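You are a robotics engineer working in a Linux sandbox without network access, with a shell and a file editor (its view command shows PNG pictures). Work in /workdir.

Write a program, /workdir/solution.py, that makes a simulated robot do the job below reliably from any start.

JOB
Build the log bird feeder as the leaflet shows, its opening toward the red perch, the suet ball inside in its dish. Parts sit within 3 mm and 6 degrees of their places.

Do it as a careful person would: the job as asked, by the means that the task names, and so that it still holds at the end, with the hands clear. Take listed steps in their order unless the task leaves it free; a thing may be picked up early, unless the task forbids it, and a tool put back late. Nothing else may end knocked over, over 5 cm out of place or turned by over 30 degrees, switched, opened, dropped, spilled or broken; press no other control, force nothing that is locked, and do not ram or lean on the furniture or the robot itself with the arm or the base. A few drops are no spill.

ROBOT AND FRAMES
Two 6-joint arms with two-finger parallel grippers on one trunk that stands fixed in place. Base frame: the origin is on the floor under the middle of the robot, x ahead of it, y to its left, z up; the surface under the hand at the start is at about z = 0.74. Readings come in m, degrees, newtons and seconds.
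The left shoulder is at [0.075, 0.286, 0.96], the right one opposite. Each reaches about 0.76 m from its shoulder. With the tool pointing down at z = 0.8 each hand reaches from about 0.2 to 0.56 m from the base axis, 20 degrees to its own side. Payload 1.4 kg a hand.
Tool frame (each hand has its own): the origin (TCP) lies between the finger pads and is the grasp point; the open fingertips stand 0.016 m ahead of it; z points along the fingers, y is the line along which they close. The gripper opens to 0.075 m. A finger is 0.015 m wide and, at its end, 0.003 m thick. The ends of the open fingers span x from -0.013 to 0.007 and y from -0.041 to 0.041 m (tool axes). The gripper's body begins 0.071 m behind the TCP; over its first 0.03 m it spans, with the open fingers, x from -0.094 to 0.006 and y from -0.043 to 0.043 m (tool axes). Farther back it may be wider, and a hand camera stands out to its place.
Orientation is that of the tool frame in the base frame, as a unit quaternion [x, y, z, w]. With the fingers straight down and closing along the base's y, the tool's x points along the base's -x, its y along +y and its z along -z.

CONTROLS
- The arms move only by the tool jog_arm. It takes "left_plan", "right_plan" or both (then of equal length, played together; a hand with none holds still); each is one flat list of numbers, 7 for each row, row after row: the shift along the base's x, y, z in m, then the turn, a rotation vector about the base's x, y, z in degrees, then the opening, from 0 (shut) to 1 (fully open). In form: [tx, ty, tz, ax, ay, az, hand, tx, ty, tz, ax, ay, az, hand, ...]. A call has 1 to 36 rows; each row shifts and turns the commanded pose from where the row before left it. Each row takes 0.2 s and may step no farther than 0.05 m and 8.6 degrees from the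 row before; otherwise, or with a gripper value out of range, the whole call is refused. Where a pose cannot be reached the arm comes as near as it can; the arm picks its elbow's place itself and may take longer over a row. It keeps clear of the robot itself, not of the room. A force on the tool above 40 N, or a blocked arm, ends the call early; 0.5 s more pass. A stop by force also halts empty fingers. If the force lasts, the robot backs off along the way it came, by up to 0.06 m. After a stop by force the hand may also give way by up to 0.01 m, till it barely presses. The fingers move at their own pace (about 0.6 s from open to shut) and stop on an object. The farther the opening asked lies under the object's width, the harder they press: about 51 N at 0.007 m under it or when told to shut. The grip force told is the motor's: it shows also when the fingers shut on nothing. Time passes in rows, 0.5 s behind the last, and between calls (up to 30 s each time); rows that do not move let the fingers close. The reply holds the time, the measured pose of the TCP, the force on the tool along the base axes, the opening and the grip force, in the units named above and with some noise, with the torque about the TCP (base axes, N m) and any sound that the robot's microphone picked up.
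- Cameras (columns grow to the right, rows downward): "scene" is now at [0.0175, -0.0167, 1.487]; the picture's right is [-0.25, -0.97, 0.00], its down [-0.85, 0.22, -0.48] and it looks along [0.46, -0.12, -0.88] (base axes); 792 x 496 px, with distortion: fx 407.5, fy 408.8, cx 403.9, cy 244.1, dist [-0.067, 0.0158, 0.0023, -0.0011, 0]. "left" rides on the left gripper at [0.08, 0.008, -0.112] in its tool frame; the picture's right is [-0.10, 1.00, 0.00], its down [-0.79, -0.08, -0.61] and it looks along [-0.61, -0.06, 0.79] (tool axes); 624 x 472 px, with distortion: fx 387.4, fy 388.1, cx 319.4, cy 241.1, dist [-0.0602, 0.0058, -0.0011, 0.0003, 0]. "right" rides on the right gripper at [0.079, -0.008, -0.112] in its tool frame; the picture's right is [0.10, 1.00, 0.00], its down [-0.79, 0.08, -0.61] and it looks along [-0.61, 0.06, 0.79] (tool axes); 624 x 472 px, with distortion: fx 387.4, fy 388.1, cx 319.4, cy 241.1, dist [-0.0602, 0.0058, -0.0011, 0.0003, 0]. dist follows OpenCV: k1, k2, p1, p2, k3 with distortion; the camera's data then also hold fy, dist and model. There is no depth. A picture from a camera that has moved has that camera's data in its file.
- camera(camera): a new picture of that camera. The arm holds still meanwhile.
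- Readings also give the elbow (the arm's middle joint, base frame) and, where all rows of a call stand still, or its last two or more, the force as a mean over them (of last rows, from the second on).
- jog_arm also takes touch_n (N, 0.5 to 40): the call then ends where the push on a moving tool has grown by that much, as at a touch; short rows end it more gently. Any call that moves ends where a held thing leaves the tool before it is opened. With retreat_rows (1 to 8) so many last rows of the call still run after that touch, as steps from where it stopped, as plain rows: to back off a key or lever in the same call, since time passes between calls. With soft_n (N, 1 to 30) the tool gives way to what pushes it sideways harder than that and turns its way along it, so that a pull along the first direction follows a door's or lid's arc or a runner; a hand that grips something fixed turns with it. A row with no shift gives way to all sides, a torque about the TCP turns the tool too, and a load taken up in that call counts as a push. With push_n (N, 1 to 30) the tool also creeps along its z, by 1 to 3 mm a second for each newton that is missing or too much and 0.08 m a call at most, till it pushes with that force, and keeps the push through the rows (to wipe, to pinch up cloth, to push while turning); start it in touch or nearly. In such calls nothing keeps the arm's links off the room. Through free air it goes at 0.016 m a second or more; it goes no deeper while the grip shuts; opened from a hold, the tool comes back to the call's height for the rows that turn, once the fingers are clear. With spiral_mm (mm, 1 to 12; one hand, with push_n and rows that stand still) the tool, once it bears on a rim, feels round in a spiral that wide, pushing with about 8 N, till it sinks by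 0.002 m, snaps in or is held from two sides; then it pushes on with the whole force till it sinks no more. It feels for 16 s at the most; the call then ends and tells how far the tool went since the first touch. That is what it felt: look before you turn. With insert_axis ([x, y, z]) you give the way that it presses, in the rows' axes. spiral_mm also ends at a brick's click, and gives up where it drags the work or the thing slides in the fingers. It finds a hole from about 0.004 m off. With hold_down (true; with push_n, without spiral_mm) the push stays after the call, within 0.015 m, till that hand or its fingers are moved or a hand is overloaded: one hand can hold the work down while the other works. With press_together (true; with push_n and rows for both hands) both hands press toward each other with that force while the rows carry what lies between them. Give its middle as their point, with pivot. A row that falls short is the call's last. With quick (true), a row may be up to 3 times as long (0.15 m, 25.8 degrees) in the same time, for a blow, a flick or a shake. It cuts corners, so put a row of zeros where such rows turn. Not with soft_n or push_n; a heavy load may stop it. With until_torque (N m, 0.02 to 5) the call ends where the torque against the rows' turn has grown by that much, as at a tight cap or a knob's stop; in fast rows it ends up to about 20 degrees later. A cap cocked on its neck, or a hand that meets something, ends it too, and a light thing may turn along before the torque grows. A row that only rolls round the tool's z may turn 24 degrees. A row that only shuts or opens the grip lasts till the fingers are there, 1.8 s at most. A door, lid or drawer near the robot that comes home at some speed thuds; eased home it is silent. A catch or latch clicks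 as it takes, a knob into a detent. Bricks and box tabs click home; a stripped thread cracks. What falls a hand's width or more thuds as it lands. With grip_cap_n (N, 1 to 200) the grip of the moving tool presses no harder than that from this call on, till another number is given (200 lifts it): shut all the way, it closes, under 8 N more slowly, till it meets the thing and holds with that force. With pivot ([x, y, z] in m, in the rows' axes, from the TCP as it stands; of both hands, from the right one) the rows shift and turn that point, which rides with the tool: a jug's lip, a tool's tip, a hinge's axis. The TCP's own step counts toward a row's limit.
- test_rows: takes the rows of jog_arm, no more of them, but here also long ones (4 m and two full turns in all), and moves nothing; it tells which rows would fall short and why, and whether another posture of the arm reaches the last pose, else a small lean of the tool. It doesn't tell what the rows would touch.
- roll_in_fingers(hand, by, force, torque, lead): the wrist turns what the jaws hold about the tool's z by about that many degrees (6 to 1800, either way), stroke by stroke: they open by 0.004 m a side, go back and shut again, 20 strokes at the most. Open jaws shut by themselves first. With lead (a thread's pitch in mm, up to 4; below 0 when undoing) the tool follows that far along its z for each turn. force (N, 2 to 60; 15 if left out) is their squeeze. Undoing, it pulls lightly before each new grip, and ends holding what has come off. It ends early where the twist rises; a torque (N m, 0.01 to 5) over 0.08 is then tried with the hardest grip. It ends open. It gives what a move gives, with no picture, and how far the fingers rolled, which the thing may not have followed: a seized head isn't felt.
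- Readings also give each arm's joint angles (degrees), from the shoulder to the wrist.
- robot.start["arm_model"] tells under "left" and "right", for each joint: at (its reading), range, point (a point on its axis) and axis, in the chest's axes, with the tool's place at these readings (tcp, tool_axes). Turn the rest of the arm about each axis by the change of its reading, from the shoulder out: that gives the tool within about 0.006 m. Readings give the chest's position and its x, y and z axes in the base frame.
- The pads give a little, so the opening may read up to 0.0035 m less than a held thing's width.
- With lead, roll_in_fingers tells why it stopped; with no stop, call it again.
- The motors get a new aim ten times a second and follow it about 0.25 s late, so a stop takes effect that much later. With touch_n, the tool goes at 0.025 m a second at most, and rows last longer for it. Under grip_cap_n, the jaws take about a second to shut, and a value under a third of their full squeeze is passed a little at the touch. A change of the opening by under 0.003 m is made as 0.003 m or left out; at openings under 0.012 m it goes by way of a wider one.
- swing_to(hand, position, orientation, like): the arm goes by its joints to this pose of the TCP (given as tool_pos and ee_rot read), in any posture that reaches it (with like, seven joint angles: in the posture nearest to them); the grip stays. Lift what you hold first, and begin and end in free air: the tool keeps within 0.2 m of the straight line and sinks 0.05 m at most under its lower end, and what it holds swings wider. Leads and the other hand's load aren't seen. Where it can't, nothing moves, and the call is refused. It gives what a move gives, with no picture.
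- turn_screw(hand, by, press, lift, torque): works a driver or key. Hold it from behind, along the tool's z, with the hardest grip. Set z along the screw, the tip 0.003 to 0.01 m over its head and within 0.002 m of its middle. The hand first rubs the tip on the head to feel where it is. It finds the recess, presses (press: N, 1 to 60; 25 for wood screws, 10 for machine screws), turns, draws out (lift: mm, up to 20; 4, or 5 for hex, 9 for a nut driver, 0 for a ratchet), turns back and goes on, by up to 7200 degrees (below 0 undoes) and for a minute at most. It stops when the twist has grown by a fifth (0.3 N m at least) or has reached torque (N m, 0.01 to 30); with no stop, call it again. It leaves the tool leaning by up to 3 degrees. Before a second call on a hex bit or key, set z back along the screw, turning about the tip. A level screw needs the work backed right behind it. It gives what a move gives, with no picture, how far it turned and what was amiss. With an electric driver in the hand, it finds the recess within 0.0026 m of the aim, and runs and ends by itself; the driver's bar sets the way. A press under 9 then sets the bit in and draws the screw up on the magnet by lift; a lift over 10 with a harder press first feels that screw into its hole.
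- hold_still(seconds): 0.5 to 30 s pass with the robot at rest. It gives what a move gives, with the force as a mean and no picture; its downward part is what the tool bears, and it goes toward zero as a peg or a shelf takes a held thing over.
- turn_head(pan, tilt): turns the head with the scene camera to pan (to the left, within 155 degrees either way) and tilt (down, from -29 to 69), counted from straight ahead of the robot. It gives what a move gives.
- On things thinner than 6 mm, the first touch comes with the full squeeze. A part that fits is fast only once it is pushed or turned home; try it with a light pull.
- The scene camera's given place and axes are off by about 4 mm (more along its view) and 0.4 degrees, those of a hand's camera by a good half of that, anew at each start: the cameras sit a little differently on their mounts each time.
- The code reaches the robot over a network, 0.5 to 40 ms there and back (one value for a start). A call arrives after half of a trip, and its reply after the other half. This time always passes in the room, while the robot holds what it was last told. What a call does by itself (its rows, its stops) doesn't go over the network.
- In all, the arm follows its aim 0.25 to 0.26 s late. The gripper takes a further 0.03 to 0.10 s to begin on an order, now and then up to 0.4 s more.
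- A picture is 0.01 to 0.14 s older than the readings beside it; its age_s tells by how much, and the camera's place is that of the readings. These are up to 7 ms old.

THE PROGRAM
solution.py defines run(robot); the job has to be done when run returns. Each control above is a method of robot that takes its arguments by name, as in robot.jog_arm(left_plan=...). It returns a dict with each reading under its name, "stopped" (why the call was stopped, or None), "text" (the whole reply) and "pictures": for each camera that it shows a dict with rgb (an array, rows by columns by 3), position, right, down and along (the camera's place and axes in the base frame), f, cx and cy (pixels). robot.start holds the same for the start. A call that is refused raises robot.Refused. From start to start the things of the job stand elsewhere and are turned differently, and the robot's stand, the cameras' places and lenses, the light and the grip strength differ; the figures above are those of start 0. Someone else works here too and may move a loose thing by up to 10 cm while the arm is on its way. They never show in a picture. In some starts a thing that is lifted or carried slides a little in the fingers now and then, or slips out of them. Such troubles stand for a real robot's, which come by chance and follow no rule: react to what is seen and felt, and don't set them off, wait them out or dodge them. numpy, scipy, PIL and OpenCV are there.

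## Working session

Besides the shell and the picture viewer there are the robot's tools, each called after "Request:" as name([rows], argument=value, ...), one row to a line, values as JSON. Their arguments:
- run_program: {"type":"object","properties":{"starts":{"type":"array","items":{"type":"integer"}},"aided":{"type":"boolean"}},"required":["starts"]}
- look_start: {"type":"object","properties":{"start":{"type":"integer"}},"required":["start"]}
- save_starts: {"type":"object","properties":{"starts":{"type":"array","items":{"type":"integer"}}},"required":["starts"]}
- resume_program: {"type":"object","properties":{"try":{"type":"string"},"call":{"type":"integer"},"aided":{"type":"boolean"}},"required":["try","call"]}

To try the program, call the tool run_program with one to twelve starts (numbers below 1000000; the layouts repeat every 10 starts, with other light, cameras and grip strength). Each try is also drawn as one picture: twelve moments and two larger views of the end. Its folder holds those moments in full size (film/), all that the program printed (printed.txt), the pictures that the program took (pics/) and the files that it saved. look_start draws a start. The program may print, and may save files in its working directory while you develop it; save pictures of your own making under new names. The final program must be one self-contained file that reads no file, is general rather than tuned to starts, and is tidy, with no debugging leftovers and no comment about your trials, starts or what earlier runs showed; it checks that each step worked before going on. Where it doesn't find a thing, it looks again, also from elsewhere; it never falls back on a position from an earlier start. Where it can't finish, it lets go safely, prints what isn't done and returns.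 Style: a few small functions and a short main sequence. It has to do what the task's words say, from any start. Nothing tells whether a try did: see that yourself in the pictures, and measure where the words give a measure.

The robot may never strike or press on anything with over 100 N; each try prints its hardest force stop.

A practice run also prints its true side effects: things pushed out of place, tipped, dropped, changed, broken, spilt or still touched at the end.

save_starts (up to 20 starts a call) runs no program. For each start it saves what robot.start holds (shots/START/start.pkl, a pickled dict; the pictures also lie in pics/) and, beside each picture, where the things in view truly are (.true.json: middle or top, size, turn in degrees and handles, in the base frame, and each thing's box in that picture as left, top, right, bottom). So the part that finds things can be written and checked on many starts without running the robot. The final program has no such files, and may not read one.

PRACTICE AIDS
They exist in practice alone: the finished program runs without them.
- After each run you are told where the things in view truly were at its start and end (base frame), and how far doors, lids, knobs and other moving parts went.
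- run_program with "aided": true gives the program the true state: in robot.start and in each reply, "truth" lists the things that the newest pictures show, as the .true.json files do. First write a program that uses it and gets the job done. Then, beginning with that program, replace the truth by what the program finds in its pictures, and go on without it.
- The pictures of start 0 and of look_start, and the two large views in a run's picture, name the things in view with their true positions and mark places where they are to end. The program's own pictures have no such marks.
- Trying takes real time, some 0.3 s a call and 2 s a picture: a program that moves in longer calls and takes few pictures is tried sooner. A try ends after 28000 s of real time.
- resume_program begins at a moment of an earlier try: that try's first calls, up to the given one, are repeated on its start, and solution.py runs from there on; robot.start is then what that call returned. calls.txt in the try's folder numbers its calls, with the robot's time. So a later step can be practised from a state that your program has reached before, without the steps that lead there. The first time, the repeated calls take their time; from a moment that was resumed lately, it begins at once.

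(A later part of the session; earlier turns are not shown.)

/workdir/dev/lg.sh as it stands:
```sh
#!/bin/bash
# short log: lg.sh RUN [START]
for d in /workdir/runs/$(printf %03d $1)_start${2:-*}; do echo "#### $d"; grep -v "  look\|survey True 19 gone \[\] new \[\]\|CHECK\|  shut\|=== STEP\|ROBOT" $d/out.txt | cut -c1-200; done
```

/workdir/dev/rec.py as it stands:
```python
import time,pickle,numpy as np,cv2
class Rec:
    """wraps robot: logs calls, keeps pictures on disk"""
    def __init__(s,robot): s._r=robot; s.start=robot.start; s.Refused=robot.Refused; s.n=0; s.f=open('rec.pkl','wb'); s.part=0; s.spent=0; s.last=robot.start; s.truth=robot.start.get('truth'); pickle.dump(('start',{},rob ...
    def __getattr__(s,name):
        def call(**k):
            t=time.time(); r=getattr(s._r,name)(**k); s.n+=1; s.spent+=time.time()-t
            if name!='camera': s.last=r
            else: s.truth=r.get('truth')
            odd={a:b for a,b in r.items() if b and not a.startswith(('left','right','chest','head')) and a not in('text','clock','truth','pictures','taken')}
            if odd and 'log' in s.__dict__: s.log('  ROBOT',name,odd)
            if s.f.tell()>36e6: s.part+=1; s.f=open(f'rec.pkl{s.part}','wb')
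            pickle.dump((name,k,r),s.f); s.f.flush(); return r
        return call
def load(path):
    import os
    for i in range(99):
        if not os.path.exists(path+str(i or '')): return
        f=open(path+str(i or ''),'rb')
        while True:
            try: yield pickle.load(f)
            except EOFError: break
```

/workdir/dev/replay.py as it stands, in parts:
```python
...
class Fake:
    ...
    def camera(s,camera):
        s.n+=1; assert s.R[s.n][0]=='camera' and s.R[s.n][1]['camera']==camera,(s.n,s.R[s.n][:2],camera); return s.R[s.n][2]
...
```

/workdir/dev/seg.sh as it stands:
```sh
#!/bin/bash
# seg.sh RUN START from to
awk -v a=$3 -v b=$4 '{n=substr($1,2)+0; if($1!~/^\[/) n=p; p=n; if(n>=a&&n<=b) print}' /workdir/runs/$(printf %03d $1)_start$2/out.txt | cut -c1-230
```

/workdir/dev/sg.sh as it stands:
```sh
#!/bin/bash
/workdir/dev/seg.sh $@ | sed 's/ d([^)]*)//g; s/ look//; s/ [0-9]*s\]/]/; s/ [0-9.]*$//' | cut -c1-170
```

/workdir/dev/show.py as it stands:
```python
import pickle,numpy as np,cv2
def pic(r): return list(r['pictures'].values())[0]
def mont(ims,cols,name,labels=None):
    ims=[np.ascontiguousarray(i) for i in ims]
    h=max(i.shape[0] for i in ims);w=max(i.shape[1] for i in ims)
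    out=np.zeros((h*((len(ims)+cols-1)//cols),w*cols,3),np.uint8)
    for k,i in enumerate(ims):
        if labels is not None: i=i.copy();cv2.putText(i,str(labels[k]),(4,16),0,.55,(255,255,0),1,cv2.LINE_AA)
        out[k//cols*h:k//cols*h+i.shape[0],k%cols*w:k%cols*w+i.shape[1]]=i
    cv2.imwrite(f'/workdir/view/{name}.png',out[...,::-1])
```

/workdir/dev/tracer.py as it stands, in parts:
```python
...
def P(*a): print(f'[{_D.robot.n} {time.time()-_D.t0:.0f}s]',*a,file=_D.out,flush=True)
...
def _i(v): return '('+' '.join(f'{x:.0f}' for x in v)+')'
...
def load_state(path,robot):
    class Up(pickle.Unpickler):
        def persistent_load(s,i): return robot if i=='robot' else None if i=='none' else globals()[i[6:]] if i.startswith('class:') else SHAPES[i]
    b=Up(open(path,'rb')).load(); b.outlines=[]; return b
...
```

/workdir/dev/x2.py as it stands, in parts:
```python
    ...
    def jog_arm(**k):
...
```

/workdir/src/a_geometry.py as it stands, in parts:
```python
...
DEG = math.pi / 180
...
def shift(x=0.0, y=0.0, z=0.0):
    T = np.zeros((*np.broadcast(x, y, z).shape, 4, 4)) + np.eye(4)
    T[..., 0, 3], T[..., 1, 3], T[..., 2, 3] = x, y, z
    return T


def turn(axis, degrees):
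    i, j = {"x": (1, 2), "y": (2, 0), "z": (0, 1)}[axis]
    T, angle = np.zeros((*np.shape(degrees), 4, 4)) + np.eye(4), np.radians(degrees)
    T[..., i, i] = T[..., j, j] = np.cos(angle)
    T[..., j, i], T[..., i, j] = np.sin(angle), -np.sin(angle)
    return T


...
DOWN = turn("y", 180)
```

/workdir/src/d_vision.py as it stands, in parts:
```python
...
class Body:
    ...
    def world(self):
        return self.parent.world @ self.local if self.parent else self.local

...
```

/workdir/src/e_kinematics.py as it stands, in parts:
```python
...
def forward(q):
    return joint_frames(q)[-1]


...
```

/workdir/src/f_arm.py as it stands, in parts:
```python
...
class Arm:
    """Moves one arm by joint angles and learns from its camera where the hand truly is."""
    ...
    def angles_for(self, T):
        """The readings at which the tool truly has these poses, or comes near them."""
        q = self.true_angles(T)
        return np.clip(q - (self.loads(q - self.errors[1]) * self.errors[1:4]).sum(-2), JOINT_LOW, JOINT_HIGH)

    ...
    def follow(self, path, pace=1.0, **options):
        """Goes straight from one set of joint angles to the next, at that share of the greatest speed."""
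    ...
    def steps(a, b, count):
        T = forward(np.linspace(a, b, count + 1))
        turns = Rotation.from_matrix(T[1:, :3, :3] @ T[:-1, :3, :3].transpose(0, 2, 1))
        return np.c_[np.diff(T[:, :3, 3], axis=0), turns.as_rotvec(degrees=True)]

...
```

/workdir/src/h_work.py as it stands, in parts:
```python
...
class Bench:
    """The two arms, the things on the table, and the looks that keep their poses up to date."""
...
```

```bash
cd /workdir/dev; ./sg.sh 19 21 95 175 | grep -v "^\[[0-9]*\]   [lr] sup[.0-9]* F" | cut -c1-150; cat plan.py | head -40
```

```text
[95]   r sup.53 part.41/81 pinch(-0.2 -0.8 -2.2 -0.3 -0.7 -0.0) err(-1.8 0.8 5.6 0.3 1.2 0.0) T(4 2 3) F(1 0 -3)
[95] SEAT dish right (506 -196 786) tilt1 lean-0 q(10 59 61 60 0 -25)
[99]   rl sup.57/.64 part.26/79,.58/25 pinch(-3.8 -0.7 2.7 -0.3 -3.8 -0.0) err(5.7 5.6 34.6 3.0 -1.6 0.6) T(1 3 1) F(-2 1 1)
[102]   rl sup.55/.65 part.24/80,.34/23 pinch(-1.9 -0.8 0.9 -0.3 -4.7 -0.0) err(-2.5 -0.6 11.1 0.1 -1.0 -0.1) T(-0 3 3) F(-1 -0 2)
[105]   rl sup.53/.64 part.27/80,.30/22 pinch(-1.3 -0.9 -0.0 -0.2 -4.0 -0.0) err(-0.7 -0.7 9.4 -0.5 0.2 0.1) T(-2 3 3) F(-1 -0 1)
[108]   rl sup.53/.66 part.30/74,.49/18 pinch(-0.3 -0.8 -0.8 -0.3 -2.1 -0.0) err(-1.5 -4.3 2.1 -2.1 1.9 -0.1) T(-3 4 4) F(6 0 6)
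[112]   REFIT dish (-7.5 0.0 -0.2 0.0 20.8 0.0)
[112]   rl sup.57/.63 part.38/76,.34/22 pinch(-8.3 -0.8 -0.5 -0.3 18.0 -0.1) err(1.6 1.1 10.4 -17.6 9.7 -0.3) T(3 3 4) F(-0 1 0)
[115]   rl sup.52/.63 part.43/65,.26/20 pinch(-12.0 -0.8 2.6 -0.3 17.6 -0.1) err(-0.4 2.8 9.5 0.8 -0.0 0.8) T(5 2 3) F(-0 -1 4)
[118]   rl sup.51/.63 part.32/60,.32/19 pinch(-8.3 -0.8 3.8 -0.3 20.5 -0.1) err(0.9 -0.8 6.7 -2.0 1.3 -0.2) T(5 2 2) F(0 -0 5)
[121]   rl sup.51/.64 part.40/52,.56/15 pinch(-3.3 -0.6 4.0 -0.3 27.6 -0.1) err(-0.3 -2.9 0.3 -5.7 2.9 -0.2) T(1 3 -1) F(4 0 5)
[123]   CHECK
[125]   REFIT dish (-2.4 -2.1 3.2 -3.3 3.5 -0.3)
[125]   rl sup.56/.65 part.43/57,.57/25 err(-1.8 -2.2 3.8 -2.5 3.4 -0.3) T(1 4 1) F(-0 0 -3)
[128]   REFIT dish (-1.3 -4.3 1.7 -4.8 3.8 -0.2)
[128]   rl sup.54/.65 part.53/33,.59/24 err(-1.7 -3.9 3.1 -5.8 3.9 -0.3) T(-0 4 -0) F(5 0 -0)
[131]   REFIT dish (-1.5 -4.3 2.1 -5.2 3.7 -0.1)
[131]   rl sup.57/.63 part.54/31,.60/24 err(-1.5 -3.8 3.0 -5.9 3.7 -0.2) T(-0 4 -0) F(5 2 -2)
[131] !! Trouble: the dish does not sit right
[138] survey False 18 gone [] new []
[140] survey False 18 gone [] new []
[142] survey False 18 gone [] new []
[145]   r sup.66 part.00/0 err(318.8 433.1 743.0 -5.9 3.7 -0.4) F(-7 -1 -2)
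[147]   r sup.60 part.00/0 err(318.8 433.1 743.0 -5.9 3.7 -0.4) F(2 1 -0)
[148]   LOCATE dish ('(504 -193 781)', 'up', '(-0.5 -0.0 0.8)', 'propped') 2s
[148] === STEP 0 dish
[148] PICK dish right (509 -191 796) tilt8 lean-8 c0.5 at(-0 0 19) w53 o68 mis0 q(14 63 50 68 -8 -20)
[150]   r sup.61 part.40/62 err(-2.8 6.7 -51.5 10.0 10.0 -5.2) F(7 2 -0)
[152]   r sup.54 part.39/66 err(-5.0 -2.7 -44.8 -0.4 -1.3 0.9) F(1 -0 2)
[154]   r sup.45 part.34/73 err(2.2 -1.1 -0.1 -0.5 0.3 -0.1) F(-5 -2 1)
[156]   shut 49.5 14.5 F(-4 0 2)
[158]   r sup.56 part.33/74 pinch(0.9 -0.0 1.2 0.3 -1.0 -0.2) err(1.2 -0.0 -1.3 -0.3 1.3 0.2) T(14 4 -4) F(1 0 -3)
[158] SEAT dish right (499 -194 790) tilt33 lean0 q(14 34 110 5 -7 -13)
[162]   rl sup.54/.61 part.41/73,.05/22 pinch(-0.5 -0.0 4.6 0.5 -3.8 -0.3) err(3.1 0.1 38.0 -0.3 -2.8 -0.2) T(18 7 -1) F(0 0 1)
[165]   REFIT dish (12.3 -0.0 -11.6 0.1 16.5 -0.1)
[165]   rl sup.51/.66 part.42/73,.60/24 pinch(14.4 -0.1 -11.5 1.2 16.3 -0.8) err(-18.9 7.2 17.9 4.3 17.9 -0.2) T(-0 6 0) F(0 0 2)
[166]   ROBOT jog_arm {'stopped': 'stopped in row 1 (right hand): the held thing left the tool; the commanded pose is now the measured one', 'stopped 
[167] !! Trouble: the dish has slipped out of the fingers
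[174] survey False 18 gone [] new []
from lib import *
class R: start=pickle.load(open('/workdir/shots/0/start.pkl','rb'))
LAY=pickle.load(open('layouts.pkl','rb'))
BY=[-.2,-.19,0,-.19,-.195,-.25,-.245,-.195,-.143,-.15]
def desc(T):
    return f"tilt{math.degrees(math.acos(-T[2,2])):.0f} lean{math.degrees(math.asin(T[2,1])):.0f}"
def world(s):
    base=Body(on_table(.505,BY[s],-90),'base'); leaf=Body(on_table(.718,BY[s]+(.113 if s==2 else 0),-90),'leaflet')
    P=[Body(T,k) for k,T in true_parts(s)]+[Body(T if s!=1 else on_table(.64,-.2,0),k) for k,T in LAY[s] if k=='ball']
    return base,leaf,P,np.array([[.14,BY[s]-.6],[.92,BY[s]+.6]])
if __name__=='__main__':
  print(len(FINGER_POINTS),len(PALM_POINTS),{k:len(holds_of(k).cost) for k in FACES})
  for s in map(int,sys.argv[1:]):
    arms=[Arm(R,h) for h in SIDE]; base,leaf,P,table=world(s); fixed=[base,leaf]; t=time.time(); print('start',s)
    for kind,seat,depth in STEPS:
        seat=base.world@seat; txt=''; part=None; held=None
        for leg_no in range(4):
            if held is None:
                g=Ground(table,fixed+P); best=None
                for sk in (4,60):
                    cand=[(p,[(a,picks_of(p,a,g,sk)) for a in arms]) for p in ([part] if part else P) if p.kind==kind]
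                    p,opt=min(cand,key=lambda c:min(h.cost.min(initial=99)+2*(a.side=='left') for a,h in c[1]))
                    if min(h.cost.min(initial=99) for a,h in opt)<4: break
                part=p
            else: opt=[held]
            leg=Journey(kind,seat,arms,Ground(table,fixed+[p for p in P if p is not part])).next_leg(opt)
            if not leg.action: txt+=f' STUCK {part.world[:2,3]} picks {[h.cost.min(initial=99) for a,h in opt]}'; break
            if held is None:
                mis=math.degrees(math.acos(min(1,leg.hold.approach[:3,1]@leg.hold.tools[:3,1])))
                txt+=f' pick {leg.arm.side[0]} {part.world[:2,3]} c{leg.hold.cost:.1f} {desc(part.world@leg.hold.approach)} mis{mis:.0f} x{leg.hold.tools[0,3]*1e3:.0f} o{leg.hold.opening*1e3:.0f}'
            txt+=f' > {leg.action} c{leg.cost:.1f}'; part.local=leg.target; held=None
            if leg.action=='seat': txt+=f' {leg.arm.side[0]} {desc(leg.target@leg.hold.tools)} q{(leg.arm.angles_for(leg.target@leg.hold.tools)/DEG).round()[2:]}'; break
            if leg.action=='hand': held=(arms[leg.arm is arms[0]],Holds(leg.taker_hold.tools[None],np.array([leg.taker_hold.width]),np.zeros(1)))
        part.local=seat; P.remove(part); fixed.append(part)
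        if len(sys.argv)==2 or leg.cost>4.5 or 'mis0' not in txt.split('>')[0] or kind=='roof': print('  ',kind,txt)
    print('   time',time.time()-t)
```

```bash
cd /workdir/dev; for r in 16 17; do ./lg.sh $r | grep "####\|!!\|dish\|END"; done | cut -c1-150
```

```text
#### /workdir/runs/016_start1
[20 50s] PICK dish right (655 -27 765) tilt44 lean0 c0.9 at(2 0 19) w54 o74 mis0 q(27 76 40 23 -15 -17)
[28 65s] SEAT dish right (499 -192 787) tilt44 lean-0 q(19 33 119 -10 -22 -26)
[54 118s]   REFIT dish (2.0 0.0 -5.3 0.0 5.0 -0.0)
[65 139s]   REFIT dish (1.5 2.1 -0.6 0.7 -0.3 0.5)
[569 1588s] END robot 1396s cpu 187s
#### /workdir/runs/016_start4
[54 122s] PICK dish right (379 -140 768) tilt3 lean0 c0.4 at(-1 -2 20) w54 o75 mis0 q(32 40 105 39 2 62)
[61 138s] SEAT dish right (515 -199 788) tilt3 lean-1 q(10 62 55 64 -1 -25)
[628 1737s] END robot 1557s cpu 179s
#### /workdir/runs/016_start5
[20 48s] PICK dish right (355 -212 768) tilt1 lean0 c0.4 at(-0 0 20) w54 o71 mis0 q(8 24 131 23 1 -101)
[22 53s]   REFIT dish (-12.5 49.5 0.0 0.0 -0.0 6.5)
[29 64s] SEAT dish right (512 -252 791) tilt2 lean0 q(6 62 55 65 1 -4)
[528] !! Trouble: the roof does not go into its seat
[616] !! Trouble: the roof does not go into its seat
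[701] !! Trouble: the roof does not go into its seat
[771] !! Trouble: the roof does not go into its seat
[920 2942s] END robot 2509s cpu 432s
#### /workdir/runs/016_start7
[36 82s] PICK dish right (645 -28 767) tilt39 lean0 c1.6 at(-1 3 20) w54 o75 mis0 q(26 78 32 30 -9 -13)
[46 100s] SEAT dish right (493 -198 792) tilt40 lean0 q(15 29 121 -12 -10 -13)
[609 1648s] END robot 1459s cpu 184s
#### /workdir/runs/017_start10
[20 47s] PICK dish right (652 -94 766) tilt34 lean0 c0.7 at(1 -3 19) w53 o74 mis0 q(18 71 44 29 12 22)
[33 69s] SEAT dish right (510 -196 792) tilt33 lean1 q(12 31 112 -1 2 6)
[67 131s]   REFIT dish (-1.4 -2.6 1.9 2.0 3.0 -0.5)
[208] !! Trouble: the stub is not where it was
[485] !! Trouble: the left arm stopped: stopped in row 1 (left hand): the force on the tool passed its limit at 40 N (the readings are from after the 
[541] !! Trouble: the base or the roof is not to be seen
[547] !! Trouble: the base or the roof is not to be seen
[553] !! Trouble: the base or the roof is not to be seen
[559] !! Trouble: the base or the roof is not to be seen
[565] !! Trouble: the base or the roof is not to be seen
[571] !! Trouble: the base or the roof is not to be seen
[577] !! Trouble: the base or the roof is not to be seen
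[583] !! Trouble: the base or the roof is not to be seen
[589] !! Trouble: the base or the roof is not to be seen
[595] !! Trouble: the base or the roof is not to be seen
[601] !! Not done: roof, turret
[601 1515s] END robot 1285s cpu 189s
#### /workdir/runs/017_start115
[20 51s] PICK dish right (351 -209 768) tilt3 lean0 c0.4 at(-1 -2 20) w53 o75 mis0 q(13 29 121 27 -1 -43)
[22 56s]   REFIT dish (-49.1 -33.3 -0.0 0.0 0.0 -13.3)
[22] !! Trouble: the dish is not where it was
[25 62s] PICK dish right (319 -153 768) tilt3 lean0 c0.4 at(-1 -2 20) w53 o67 mis0 q(23 26 127 26 -2 -69)
[34 79s] SEAT dish right (507 -249 788) tilt3 lean-1 q(5 56 66 55 -1 -19)
[44 101s]   REFIT dish (-1.1 0.0 1.5 -0.0 -0.8 -0.0)
[523 1429s] END robot 1210s cpu 173s
#### /workdir/runs/017_start226
[20 50s] PICK dish right (647 -153 767) tilt33 lean0 c0.6 at(0 -0 20) w53 o68 mis0 q(13 70 48 28 8 7)
[27 66s] DOWN dish right (317 89 763) tilt33 lean-0 q(51 44 98 11 29 44)
[34 82s] PICK dish right (318 92 768) tilt3 lean0 c0.4 at(-1 -2 20) w53 o75 mis0 q(55 65 55 57 4 -14)
[41] !! Trouble: the fingers missed the dish
[44 104s] survey True 19 gone ['dish'] new [('dish', '(283 168 740)', np.float64(1.0))]
[44 105s] PICK dish right (283 168 768) tilt2 lean0 c0.4 at(-1 -1 20) w53 o70 mis0 q(59 66 53 59 7 -100)
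[54 125s] SEAT dish right (507 -257 787) tilt2 lean-0 q(5 63 53 65 4 -3)
[61 145s]   REFIT dish (-6.8 0.0 -2.0 -0.0 22.0 -0.0)
[596 1615s] END robot 1361s cpu 210s
#### /workdir/runs/017_start338
[20 49s] PICK dish right (610 21 767) tilt38 lean0 c0.9 at(0 2 20) w53 o75 mis0 q(33 73 41 27 -15 -23)
[30 69s] SEAT dish right (508 -147 790) tilt39 lean0 q(22 34 113 -5 -15 -24)
[58] !! Trouble: the right arm stopped: stopped in row 7 (right hand): the held thing left the tool; the commanded pose is now the measured one
[59] !! Trouble: the ball has slipped out of the fingers
[60] !! Trouble: the ball has slipped out of the fingers
[86] !! Trouble: the right arm stopped: stopped in row 5 (right hand): the held thing left the tool; the commanded pose is now the measured one
[87] !! Trouble: the ball has slipped out of the fingers
[88] !! Trouble: the ball has slipped out of the fingers
[94] !! Trouble: the ball is not where it was
[417] !! Trouble: the right arm stopped: stopped in row 5 (right hand): the held thing left the tool; the commanded pose is now the measured one
[598 1544s] END robot 1311s cpu 195s
#### /workdir/runs/017_start449
[38 88s] PICK dish right (656 13 766) tilt45 lean-0 c0.8 at(-0 -1 20) w53 o68 mis0 q(31 73 45 11 -11 -12)
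[48 106s] SEAT dish right (505 -150 793) tilt47 lean0 q(23 29 124 -23 -18 -19)
[653 1712s] END robot 1429s cpu 246s
#### /workdir/runs/017_start6
[20 51s] PICK dish right (646 -144 766) tilt34 lean0 c0.7 at(1 -3 19) w53 o74 mis0 q(10 71 45 34 20 30)
[27 66s] DOWN dish right (317 86 759) tilt32 lean1 q(50 43 100 14 28 45)
[34 83s] PICK dish right (323 88 768) tilt3 lean0 c0.4 at(-1 -2 20) w53 o67 mis0 q(54 61 60 55 3 -13)
[44 102s] SEAT dish right (504 -244 787) tilt1 lean1 q(3 57 65 57 4 -16)
[60 136s]   REFIT dish (0.1 -0.0 1.8 -0.0 3.8 0.0)
[73 157s]   REFIT dish (-11.0 -0.0 0.5 0.0 23.5 0.0)
[80 172s]   REFIT dish (4.8 -0.0 1.2 -0.0 -10.1 0.0)
[590 1533s] END robot 1287s cpu 205s
#### /workdir/runs/017_start8
[20 47s] PICK dish right (603 20 767) tilt38 lean-0 c0.7 at(0 2 20) w53 o75 mis0 q(32 71 47 23 -9 -16)
[28 62s] SEAT dish right (499 -145 791) tilt37 lean1 q(22 33 112 -3 -13 -24)
[532 1402s] END robot 1174s cpu 185s
#### /workdir/runs/017_start9
[38 93s] PICK dish left (662 17 766) tilt45 lean0 c0.7 at(-0 -1 20) w53 o73 mis0 q(-27 74 46 13 4 5)
[45 109s] SEAT dish left (507 -149 789) tilt48 lean1 q(-51 66 56 14 26 27)
[114] !! Trouble: the cross is not where it was
[526] !! Trouble: the fingers missed the roof
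[529] !! Trouble: the roof is out of reach
[530] !! Trouble: the roof is out of reach
[531] !! Trouble: the roof is out of reach
[532] !! Trouble: the roof is out of reach
[533] !! Trouble: the roof is out of reach
[534] !! Trouble: the roof is out of reach
[535] !! Trouble: the roof is out of reach
[536] !! Trouble: the roof is out of reach
[537] !! Trouble: the roof is out of reach
[538] !! Not done: roof, turret
[538 1425s] END robot 1203s cpu 181s
```

```bash
cd /workdir/dev; cat ov.py; python ov.py 19_21 95 99 105 108 112 121 cols=3 s=0.6
```

```text
"""ov.py RUN_startS call call ... [cols=2] [s=scale] [raw=1] [crop=x0,y0,x1,y1 (in 1.5x px)]"""
import sys,glob,cv2,numpy as np
from show import *
from rec import load
a=[x for x in sys.argv[1:] if '=' not in x]; k=dict(x.split('=') for x in sys.argv[1:] if '=' in x)
ims=[];lab=[]
for c in a:
    if '_' in c: r,s=c.split('_'); d=f'/workdir/runs/{int(r):03d}_start{s}'; R=None; continue
    if c.endswith('r'):
        if R is None: R={i:pic(x[2])['rgb'] for i,x in enumerate(load(d+'/rec.pkl')) if x[0]=='camera' and f'{i}r' in a}
        im=cv2.resize((255*(R[int(c[:-1])]/255)**.7).astype(np.uint8),None,fx=1.5,fy=1.5,interpolation=cv2.INTER_CUBIC)
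    else: im=cv2.imread(f'{d}/o/{c}.jpg')[...,::-1]
    if 'crop' in k: x0,y0,x1,y1=map(int,k['crop'].split(',')); im=im[y0:y1,x0:x1]
    s_=float(k.get('s',.8))*(936/im.shape[1] if im.shape[1]>1000 and len(a)>2 else 1)
    ims.append(cv2.resize(im,None,fx=s_,fy=s_,interpolation=cv2.INTER_AREA if s_<1 else cv2.INTER_CUBIC)); lab.append(f'{s}:{c}')
mont(ims,min(int(k.get('cols',2)),len(ims)),'a',lab)
```

View /workdir/view/a.png

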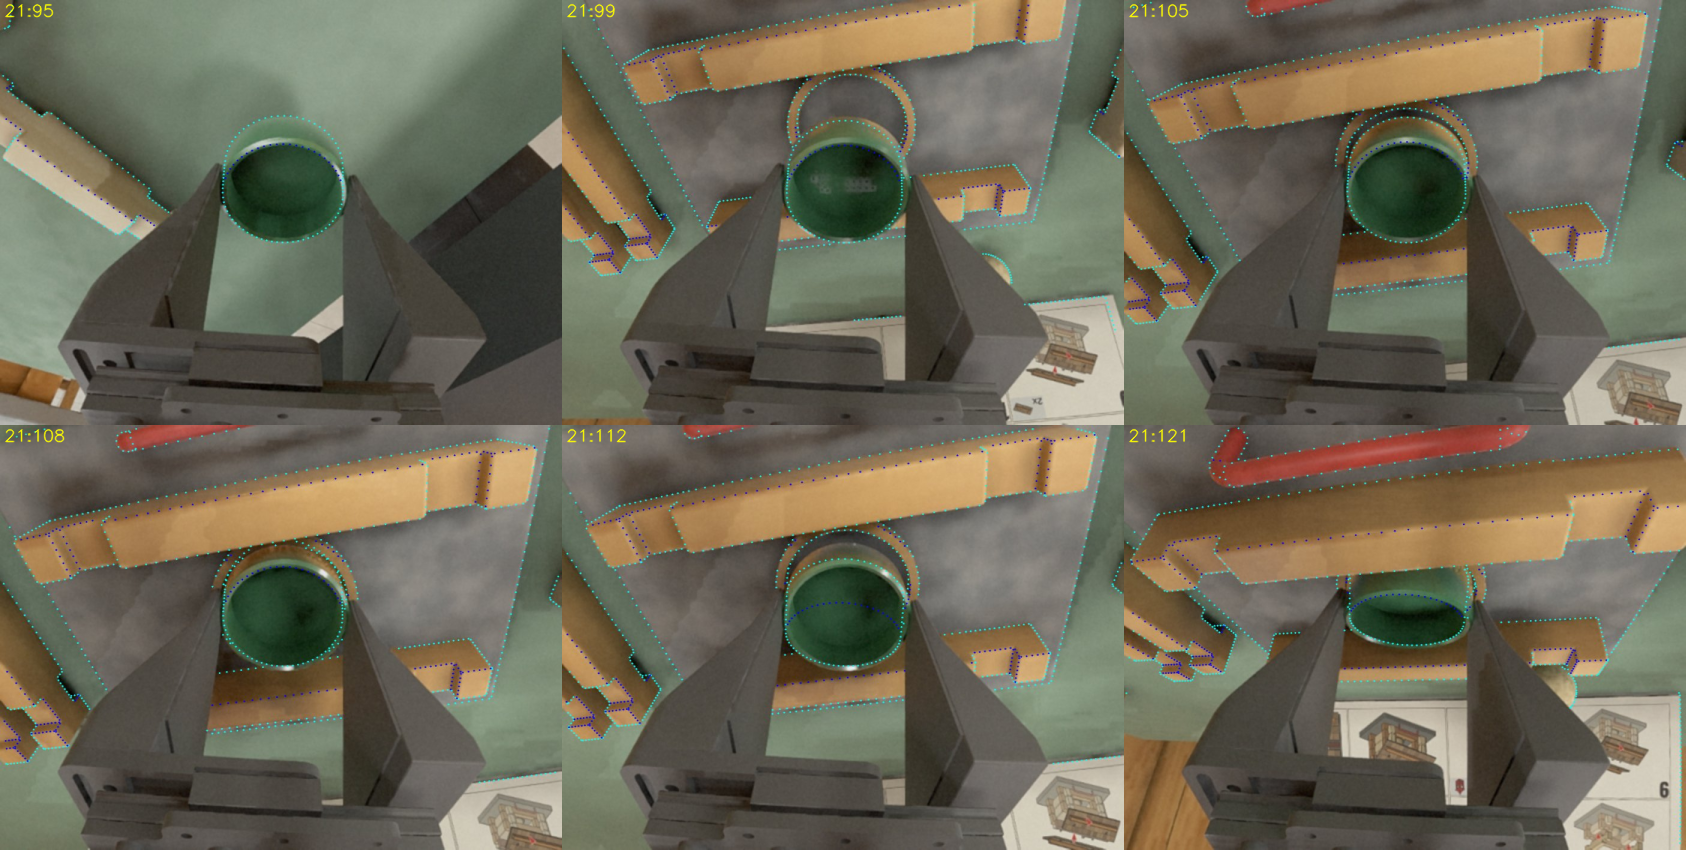

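```bash
cd /workdir/dev; cat rec.py; cat build.py; cat > x4.py <<'E'
"""experiment: how near the robot's own board may the hand come"""
def dev_run(robot):
    b=Bench(robot); a=b.arms[1]
    b.arms[0].follow([b.arms[0].rest])
    def go(T):
        try: a.follow([a.angles_for(T)],0.5)
        except Trouble as t: P('T',t)
        P(_i(T[:3,3]*1e3),'got',_i(a.hand.world[:3,3]*1e3),'cam',_i(a.camera.world[:3,3]*1e3),robot.last['text'][:260].replace('\n',' '))
    def test(T):
        st=Arm.steps(a.aim,a.angles_for(T),6); r=robot.test_rows(right_plan=np.c_[st,np.ones(6)].ravel().tolist())
        return r['text']
    go(shift(.33,-.02,.98)@DOWN)
    for z in (.95,.85,.80,.77):
      for yaw in (0,45,90):
        out=[]
        for x in (.30,.28,.26,.24,.22,.20):
            t=test(shift(x,-.02,z)@turn('z',yaw)@DOWN); out.append('%d:%s'%(x*1e3,'short' if 'short' in t and 'no row' not in t.lower() and 'none' not in t.lower() else 'ok'))
        P(z,yaw,out,t[:200].replace('\n',' '))
    go(shift(.25,-.02,.98)@DOWN); go(shift(.24,-.02,.84)@DOWN); go(shift(.24,-.02,.84)@DOWN); go(shift(.33,-.02,.98)@DOWN)
E
python build.py x4.py
```

```text
import time,pickle,numpy as np,cv2
class Rec:
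    """wraps robot: logs calls, keeps pictures on disk"""
    def __init__(s,robot): s._r=robot; s.start=robot.start; s.Refused=robot.Refused; s.n=0; s.f=open('rec.pkl','wb'); s.part=0; s.spent=0; s.last=robot.start; s.truth=robot.start.get('truth'); pickle.dump(('start',{},robot.start),s.f)
    def __getattr__(s,name):
        def call(**k):
            t=time.time(); r=getattr(s._r,name)(**k); s.n+=1; s.spent+=time.time()-t
            if name!='camera': s.last=r
            else: s.truth=r.get('truth')
            odd={a:b for a,b in r.items() if b and not a.startswith(('left','right','chest','head')) and a not in('text','clock','truth','pictures','taken')}
            if odd and 'log' in s.__dict__: s.log('  ROBOT',name,odd)
            if s.f.tell()>36e6: s.part+=1; s.f=open(f'rec.pkl{s.part}','wb')
            pickle.dump((name,k,r),s.f); s.f.flush(); return r
        return call
def load(path):
    import os
    for i in range(99):
        if not os.path.exists(path+str(i or '')): return
        f=open(path+str(i or ''),'rb')
        while True:
            try: yield pickle.load(f)
            except EOFError: break
import glob,sys
src='\n\n'.join(open(f).read().rstrip('\n')+'\n' for f in sorted(glob.glob('/workdir/src/*.py')))
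if 'final' not in sys.argv:
    src+='\n\n'+open('/workdir/dev/tracer.py').read()
    for f in sys.argv[1:]: src+='\n'+open(f).read()
open('/workdir/solution.py','w').write(src); compile(src,'s','exec'); print(src.count('\n'),'lines')
1942 lines
```

Request:
run_program(starts=[21], aided=true)

```text
start 21: the program ran to its end; ended at 12 s after 78 calls; force stops 0; side effects: none; picture: runs/022_start21/film.png
truly, at the start (base frame, m): pale cross log middle [0.47, -0.042, 0.756], turned -6.0 degrees; pale cross log middle [0.467, 0.004, 0.756], turned 0.0 degrees; pale cross log middle [0.341, 0.066, 0.756], turned -17.0 degrees; pale cross log middle [0.494, 0.082, 0.756], turned -32.0 degrees; long log middle [0.486, -0.356, 0.756], turned 1.0 degrees; long log middle [0.497, -0.395, 0.756], turned 2.0 degrees; long log middle [0.439, -0.437, 0.756], turned 179.0 degrees; corner stub middle [0.399, -0.546, 0.756], turned -52.0 degrees; pale gable middle [0.616, 0.089, 0.764], turned -93.0 degrees; pale gable middle [0.752, 0.127, 0.764], turned -6.0 degrees; dark ridge beam middle [0.453, -0.48, 0.762], turned 3.0 degrees; shingle roof panel middle [0.548, 0.268, 0.75], turned 153.0 degrees; red bell turret middle [0.649, -0.329, 0.773], turned -79.0 degrees; green feed dish middle [0.655, -0.034, 0.75], turned -78.0 degrees; suet ball middle [0.647, -0.119, 0.76], turned -107.0 degrees; feeder base middle [0.505, -0.2, 0.763], turned -90.0 degrees
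truly, at the end (base frame, m): pale cross log middle [0.47, -0.042, 0.756], turned -6.0 degrees; pale cross log middle [0.467, 0.004, 0.756], turned 0.0 degrees; pale cross log middle [0.341, 0.066, 0.756], turned -17.0 degrees; pale cross log middle [0.494, 0.082, 0.756], turned -32.0 degrees; long log middle [0.486, -0.356, 0.756], turned 1.0 degrees; long log middle [0.497, -0.395, 0.756], turned 2.0 degrees; long log middle [0.439, -0.437, 0.756], turned 179.0 degrees; corner stub middle [0.399, -0.546, 0.756], turned -52.0 degrees; pale gable middle [0.616, 0.089, 0.764], turned -93.0 degrees; pale gable middle [0.752, 0.127, 0.764], turned -6.0 degrees; shingle roof panel middle [0.548, 0.268, 0.75], turned 153.0 degrees; shingle roof panel middle [0.572, -0.682, 0.75], turned -165.0 degrees; red bell turret middle [0.649, -0.329, 0.773], turned -79.0 degrees; green feed dish middle [0.655, -0.034, 0.75], turned -78.0 degrees; suet ball middle [0.647, -0.119, 0.76], turned -107.0 degrees; feeder base middle [0.505, -0.2, 0.763], turned -90.0 degrees
```

```bash
cd /workdir/runs; cat 022*/out.txt | cut -c1-420
```

```text
[2 4s] (330 -20 980) got (333 -17 981) cam (251 -29 1091) clock: 5.5 left_tool_pos: [0.1054, 0.5614, 0.9834] left_ee_rot: [-0.644, 0.762, 0.049, 0.054] left_wrist_force: [1.1, 3.3, 1.5] left_moment: [-0.01, 0.04, 0.03] left_opening: 0.0749 left_finger_force: 0.0 left_joint angles: [-80.1, 0.3, 0.0, 102.6, 68.6, 90.3,
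[8 4s] 0.95 0 ['300:ok', '280:ok', '260:ok', '240:ok', '220:ok', '200:ok'] every row is in reach
[14 5s] 0.95 45 ['300:ok', '280:ok', '260:ok', '240:ok', '220:ok', '200:ok'] every row is in reach
[20 5s] 0.95 90 ['300:ok', '280:ok', '260:ok', '240:ok', '220:ok', '200:ok'] every row is in reach
[26 6s] 0.85 0 ['300:ok', '280:ok', '260:ok', '240:ok', '220:ok', '200:ok'] every row is in reach
[32 6s] 0.85 45 ['300:ok', '280:ok', '260:ok', '240:ok', '220:ok', '200:ok'] every row is in reach
[38 6s] 0.85 90 ['300:ok', '280:ok', '260:ok', '240:ok', '220:ok', '200:short'] right hand would fall short: row 6 (row 6: the arm would meet the robot's body; short by 0.011 m and 6.0 degrees; no clear posture reaches the last pose from here)
[44 7s] 0.8 0 ['300:ok', '280:ok', '260:ok', '240:ok', '220:ok', '200:ok'] every row is in reach
[50 7s] 0.8 45 ['300:ok', '280:ok', '260:ok', '240:ok', '220:ok', '200:short'] right hand would fall short: row 6 (row 6: the arm would meet the robot's body; short by 0.013 m and 3.0 degrees; no clear posture reaches the last pose from here; it does with the tool turned by [0.0
[56 7s] 0.8 90 ['300:ok', '280:ok', '260:ok', '240:ok', '220:short', '200:short'] right hand would fall short: row 6 (row 6: the arm would meet the robot's body; short by 0.03 m and 13.0 degrees; no clear posture reaches the last pose from here)
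[62 8s] 0.77 0 ['300:ok', '280:ok', '260:ok', '240:ok', '220:ok', '200:ok'] every row is in reach
[68 8s] 0.77 45 ['300:ok', '280:ok', '260:ok', '240:ok', '220:ok', '200:short'] right hand would fall short: row 6 (row 6: the arm would meet the robot's body; short by 0.016 m and 3.0 degrees; no clear posture reaches the last pose from here; it does with the tool turned by [0.0
[74 8s] 0.77 90 ['300:ok', '280:ok', '260:ok', '240:ok', '220:short', '200:short'] right hand would fall short: row 5, 6 (row 5: the arm would meet the robot's body; short by 0.005 m and 2.0 degrees; no clear posture reaches the last pose from here)
[75 10s] (250 -20 980) got (249 -22 980) cam (169 -31 1093) clock: 7.0 left_tool_pos: [0.1054, 0.5614, 0.9834] left_ee_rot: [-0.644, 0.762, 0.049, 0.055] left_wrist_force: [0.4, 3.3, 0.4] left_moment: [-0.06, 0.03, 0.05] left_opening: 0.0749 left_finger_force: 0.1 left_joint angles: [-80.1, 0.3, 0.0, 102.6, 68.6, 90.3,
[76 11s] (240 -20 840) got (236 -24 843) cam (158 -32 956) clock: 8.9 left_tool_pos: [0.1054, 0.5614, 0.9834] left_ee_rot: [-0.644, 0.762, 0.049, 0.055] left_wrist_force: [1.4, 3.3, 1.3] left_moment: [-0.03, 0.02, 0.07] left_opening: 0.0749 left_finger_force: 0.1 left_joint angles: [-80.1, 0.3, 0.0, 102.6, 68.6, 90.3,
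[77 12s] (240 -20 840) got (239 -21 842) cam (159 -31 954) clock: 9.6 left_tool_pos: [0.1054, 0.5614, 0.9834] left_ee_rot: [-0.644, 0.762, 0.049, 0.055] left_wrist_force: [0.2, 3.6, 2.0] left_mean force: [0.89, 3.17, 1.94] left_moment: [-0.02, 0.04, 0.01] left_opening: 0.0749 left_finger_force: 0.0 left_joint angles: 
[78 13s] (330 -20 980) got (334 -16 980) cam (251 -25 1089) clock: 11.9 left_tool_pos: [0.1054, 0.5614, 0.9834] left_ee_rot: [-0.644, 0.762, 0.049, 0.055] left_wrist_force: [0.3, 2.7, 1.6] left_moment: [-0.05, 0.05, 0.04] left_opening: 0.0749 left_finger_force: 0.1 left_joint angles: [-80.1, 0.3, 0.0, 102.6, 68.6, 90.3
[78 13s] END robot 13s cpu 1s
```

```bash
cd /workdir/dev; cat > x4.py <<'E'
def dev_run(robot):
    P(robot.start['text'][-1500:])
    P({k:v for k,v in robot.start.items() if k not in('text','truth','pictures','arm_model')})
    b=load_state('/workdir/runs/019_start21/st/55.pkl',robot); a=b.arms[1]
    P('q',a.q/DEG,'aim',a.aim/DEG, _i(forward(a.q)[:3,3]*1e3),_i(forward(a.aim)[:3,3]*1e3), a.errors[0]*_U, a.errors[1]/DEG)
    for i in range(2):
        r=robot.hold_still(seconds=1); P(r['right_tool_pos'])
    P(robot.test_rows(right_plan=[0,0,-.005,0,0,0,1]*8)['text'])
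    r=robot.jog_arm(right_plan=[0,0,-.005,0,0,0,.9]*2); P(r['text'][-900:])
E
python build.py x4.py
```

```text
1932 lines
```

Request:
resume_program(try="019_start21", call=54, aided=true)

```text
start 21: the program ran to its end; ended at 108 s after 0 calls; force stops 0; side effects: none; picture: runs/023_start21/film.png
truly, at the start (base frame, m): pale cross log middle [0.47, -0.042, 0.756], turned -6.0 degrees; pale cross log middle [0.467, 0.004, 0.756], turned 0.0 degrees; pale cross log middle [0.341, 0.066, 0.756], turned -17.0 degrees; pale cross log middle [0.494, 0.082, 0.756], turned -32.0 degrees; long log middle [0.486, -0.356, 0.756], turned 1.0 degrees; long log middle [0.497, -0.395, 0.756], turned 2.0 degrees; long log middle [0.439, -0.437, 0.756], turned 179.0 degrees; corner stub middle [0.399, -0.546, 0.756], turned -52.0 degrees; pale gable middle [0.616, 0.089, 0.764], turned -93.0 degrees; pale gable middle [0.752, 0.127, 0.764], turned -6.0 degrees; dark ridge beam middle [0.453, -0.48, 0.762], turned 3.0 degrees; shingle roof panel middle [0.548, 0.268, 0.75], turned 153.0 degrees; red bell turret middle [0.649, -0.329, 0.773], turned -79.0 degrees; green feed dish middle [0.655, -0.034, 0.75], turned -78.0 degrees; suet ball middle [0.647, -0.119, 0.76], turned -107.0 degrees; feeder base middle [0.505, -0.2, 0.763], turned -90.0 degrees
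truly, at the end (base frame, m): pale cross log middle [0.47, -0.042, 0.756], turned -6.0 degrees; pale cross log middle [0.467, 0.004, 0.756], turned 0.0 degrees; pale cross log middle [0.341, 0.066, 0.756], turned -17.0 degrees; pale cross log middle [0.494, 0.082, 0.756], turned -32.0 degrees; long log middle [0.486, -0.356, 0.756], turned 1.0 degrees; long log middle [0.497, -0.395, 0.756], turned 2.0 degrees; long log middle [0.439, -0.437, 0.756], turned 179.0 degrees; corner stub middle [0.399, -0.546, 0.756], turned -52.0 degrees; corner stub middle [0.662, -0.576, 0.756], turned 163.0 degrees; pale gable middle [0.616, 0.089, 0.764], turned -93.0 degrees; pale gable middle [0.752, 0.127, 0.764], turned -6.0 degrees; dark ridge beam middle [0.453, -0.48, 0.762], turned 3.0 degrees; shingle roof panel middle [0.548, 0.268, 0.75], turned 153.0 degrees; shingle roof panel middle [0.572, -0.682, 0.75], turned -165.0 degrees; red bell turret middle [0.649, -0.329, 0.773], turned -79.0 degrees; green feed dish middle [0.254, -0.021, 0.75], turned 29.0 degrees
CRASH oad(); b.outlines=[]; return b
         ~~~~^^^^^^^^^^^
FileNotFoundError: [Errno 2] No such file or directory: '/workdir/runs/019_start21/st/55.pkl'
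```

```bash
cd /workdir/runs; cat 023*/out.txt | cut -c1-900
```

```text
[0 0s] clock: 108.2
left_tool_pos: [0.1052, 0.5636, 0.9816]
left_ee_rot: [-0.639, 0.765, 0.054, 0.059]
left_wrist_force: [0.4, 0.8, -1.5]
left_moment: [0.05, -0.01, -0.04]
left_opening: 0.0749
left_finger_force: 0.1
left_joint angles: [-80.0, 0.1, 0.0, 103.2, 67.6, 90.4, -0.2]
left_elbow: [0.0639, 0.3199, 1.224]
right_tool_pos: [0.2557, -0.0224, 0.8033]
right_ee_rot: [0.881, -0.471, -0.032, -0.011]
right_wrist_force: [-0.1, 0.5, 1.9]
right_moment: [-0.06, -0.01, -0.02]
right_opening: 0.0663
right_finger_force: 0.0
right_joint angles: [59.7, 28.7, 0.0, 110.2, 40.0, 86.3, -64.0]
right_elbow: [0.1341, -0.173, 1.192]
right hand out of reach, approached as far as the arm can: row 6 (row 6: the arm would meet the robot's body; short by 0.005 m and 0.0 degrees)
right joints allow a turn about the tool's z of: [190.0, 0.0]
chest position: [-0.0, 0.0001, 0.96]
chest axes: [[1.0, 0.0, 0.0], [0.0, 1.0, 0.0], [0.0, 0.0, 1.0]]
head pan, tilt: [-6.6, 59.6]
[0 0s] {'stopped': None, 'clock': 108.2, 'left_tool_pos': [0.1052, 0.5636, 0.9816], 'left_ee_rot': [-0.639, 0.765, 0.054, 0.059], 'left_wrist_force': [0.4, 0.8, -1.5], 'left_moment': [0.05, -0.01, -0.04], 'left_opening': 0.0749, 'left_finger_force': 0.1, 'left_joint angles': [-80.0, 0.1, 0.0, 103.2, 67.6, 90.4, -0.2], 'left_elbow': [0.0639, 0.3199, 1.224], 'right_tool_pos': [0.2557, -0.0224, 0.8033], 'right_ee_rot': [0.881, -0.471, -0.032, -0.011], 'right_wrist_force': [-0.1, 0.5, 1.9], 'right_moment': [-0.06, -0.01, -0.02], 'right_opening': 0.0663, 'right_finger_force': 0.0, 'right_joint angles': [59.7, 28.7, 0.0, 110.2, 40.0, 86.3, -64.0], 'right_elbow': [0.1341, -0.173, 1.192], 'right hand out of reach, approached as far as the arm can': "row 6 (row 6: the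 arm would meet the robot's body; short by 0.005 m and 0.0 degrees)", "right joints allow a turn about the tool's z of": [190.0, 0.
[0 0s] Traceback (most recent call last):
  File "solution.py", line 1920, in run
    try: (globals().get('dev_run') or _run)(_D.robot)
         ~~~~~~~~~~~~~~~~~~~~~~~~~~~~~~~~~~^^^^^^^^^^
  File "solution.py", line 1927, in dev_run
    b=load_state('/workdir/runs/019_start21/st/55.pkl',robot); a=b.arms[1]
  File "solution.py", line 1859, in load_state
    b=Up(open(path,'rb')).load(); b.outlines=[]; return b
         ~~~~^^^^^^^^^^^
FileNotFoundError: [Errno 2] No such file or directory: '/workdir/runs/019_start21/st/55.pkl'

[0 0s] END robot 0s cpu 1s
```

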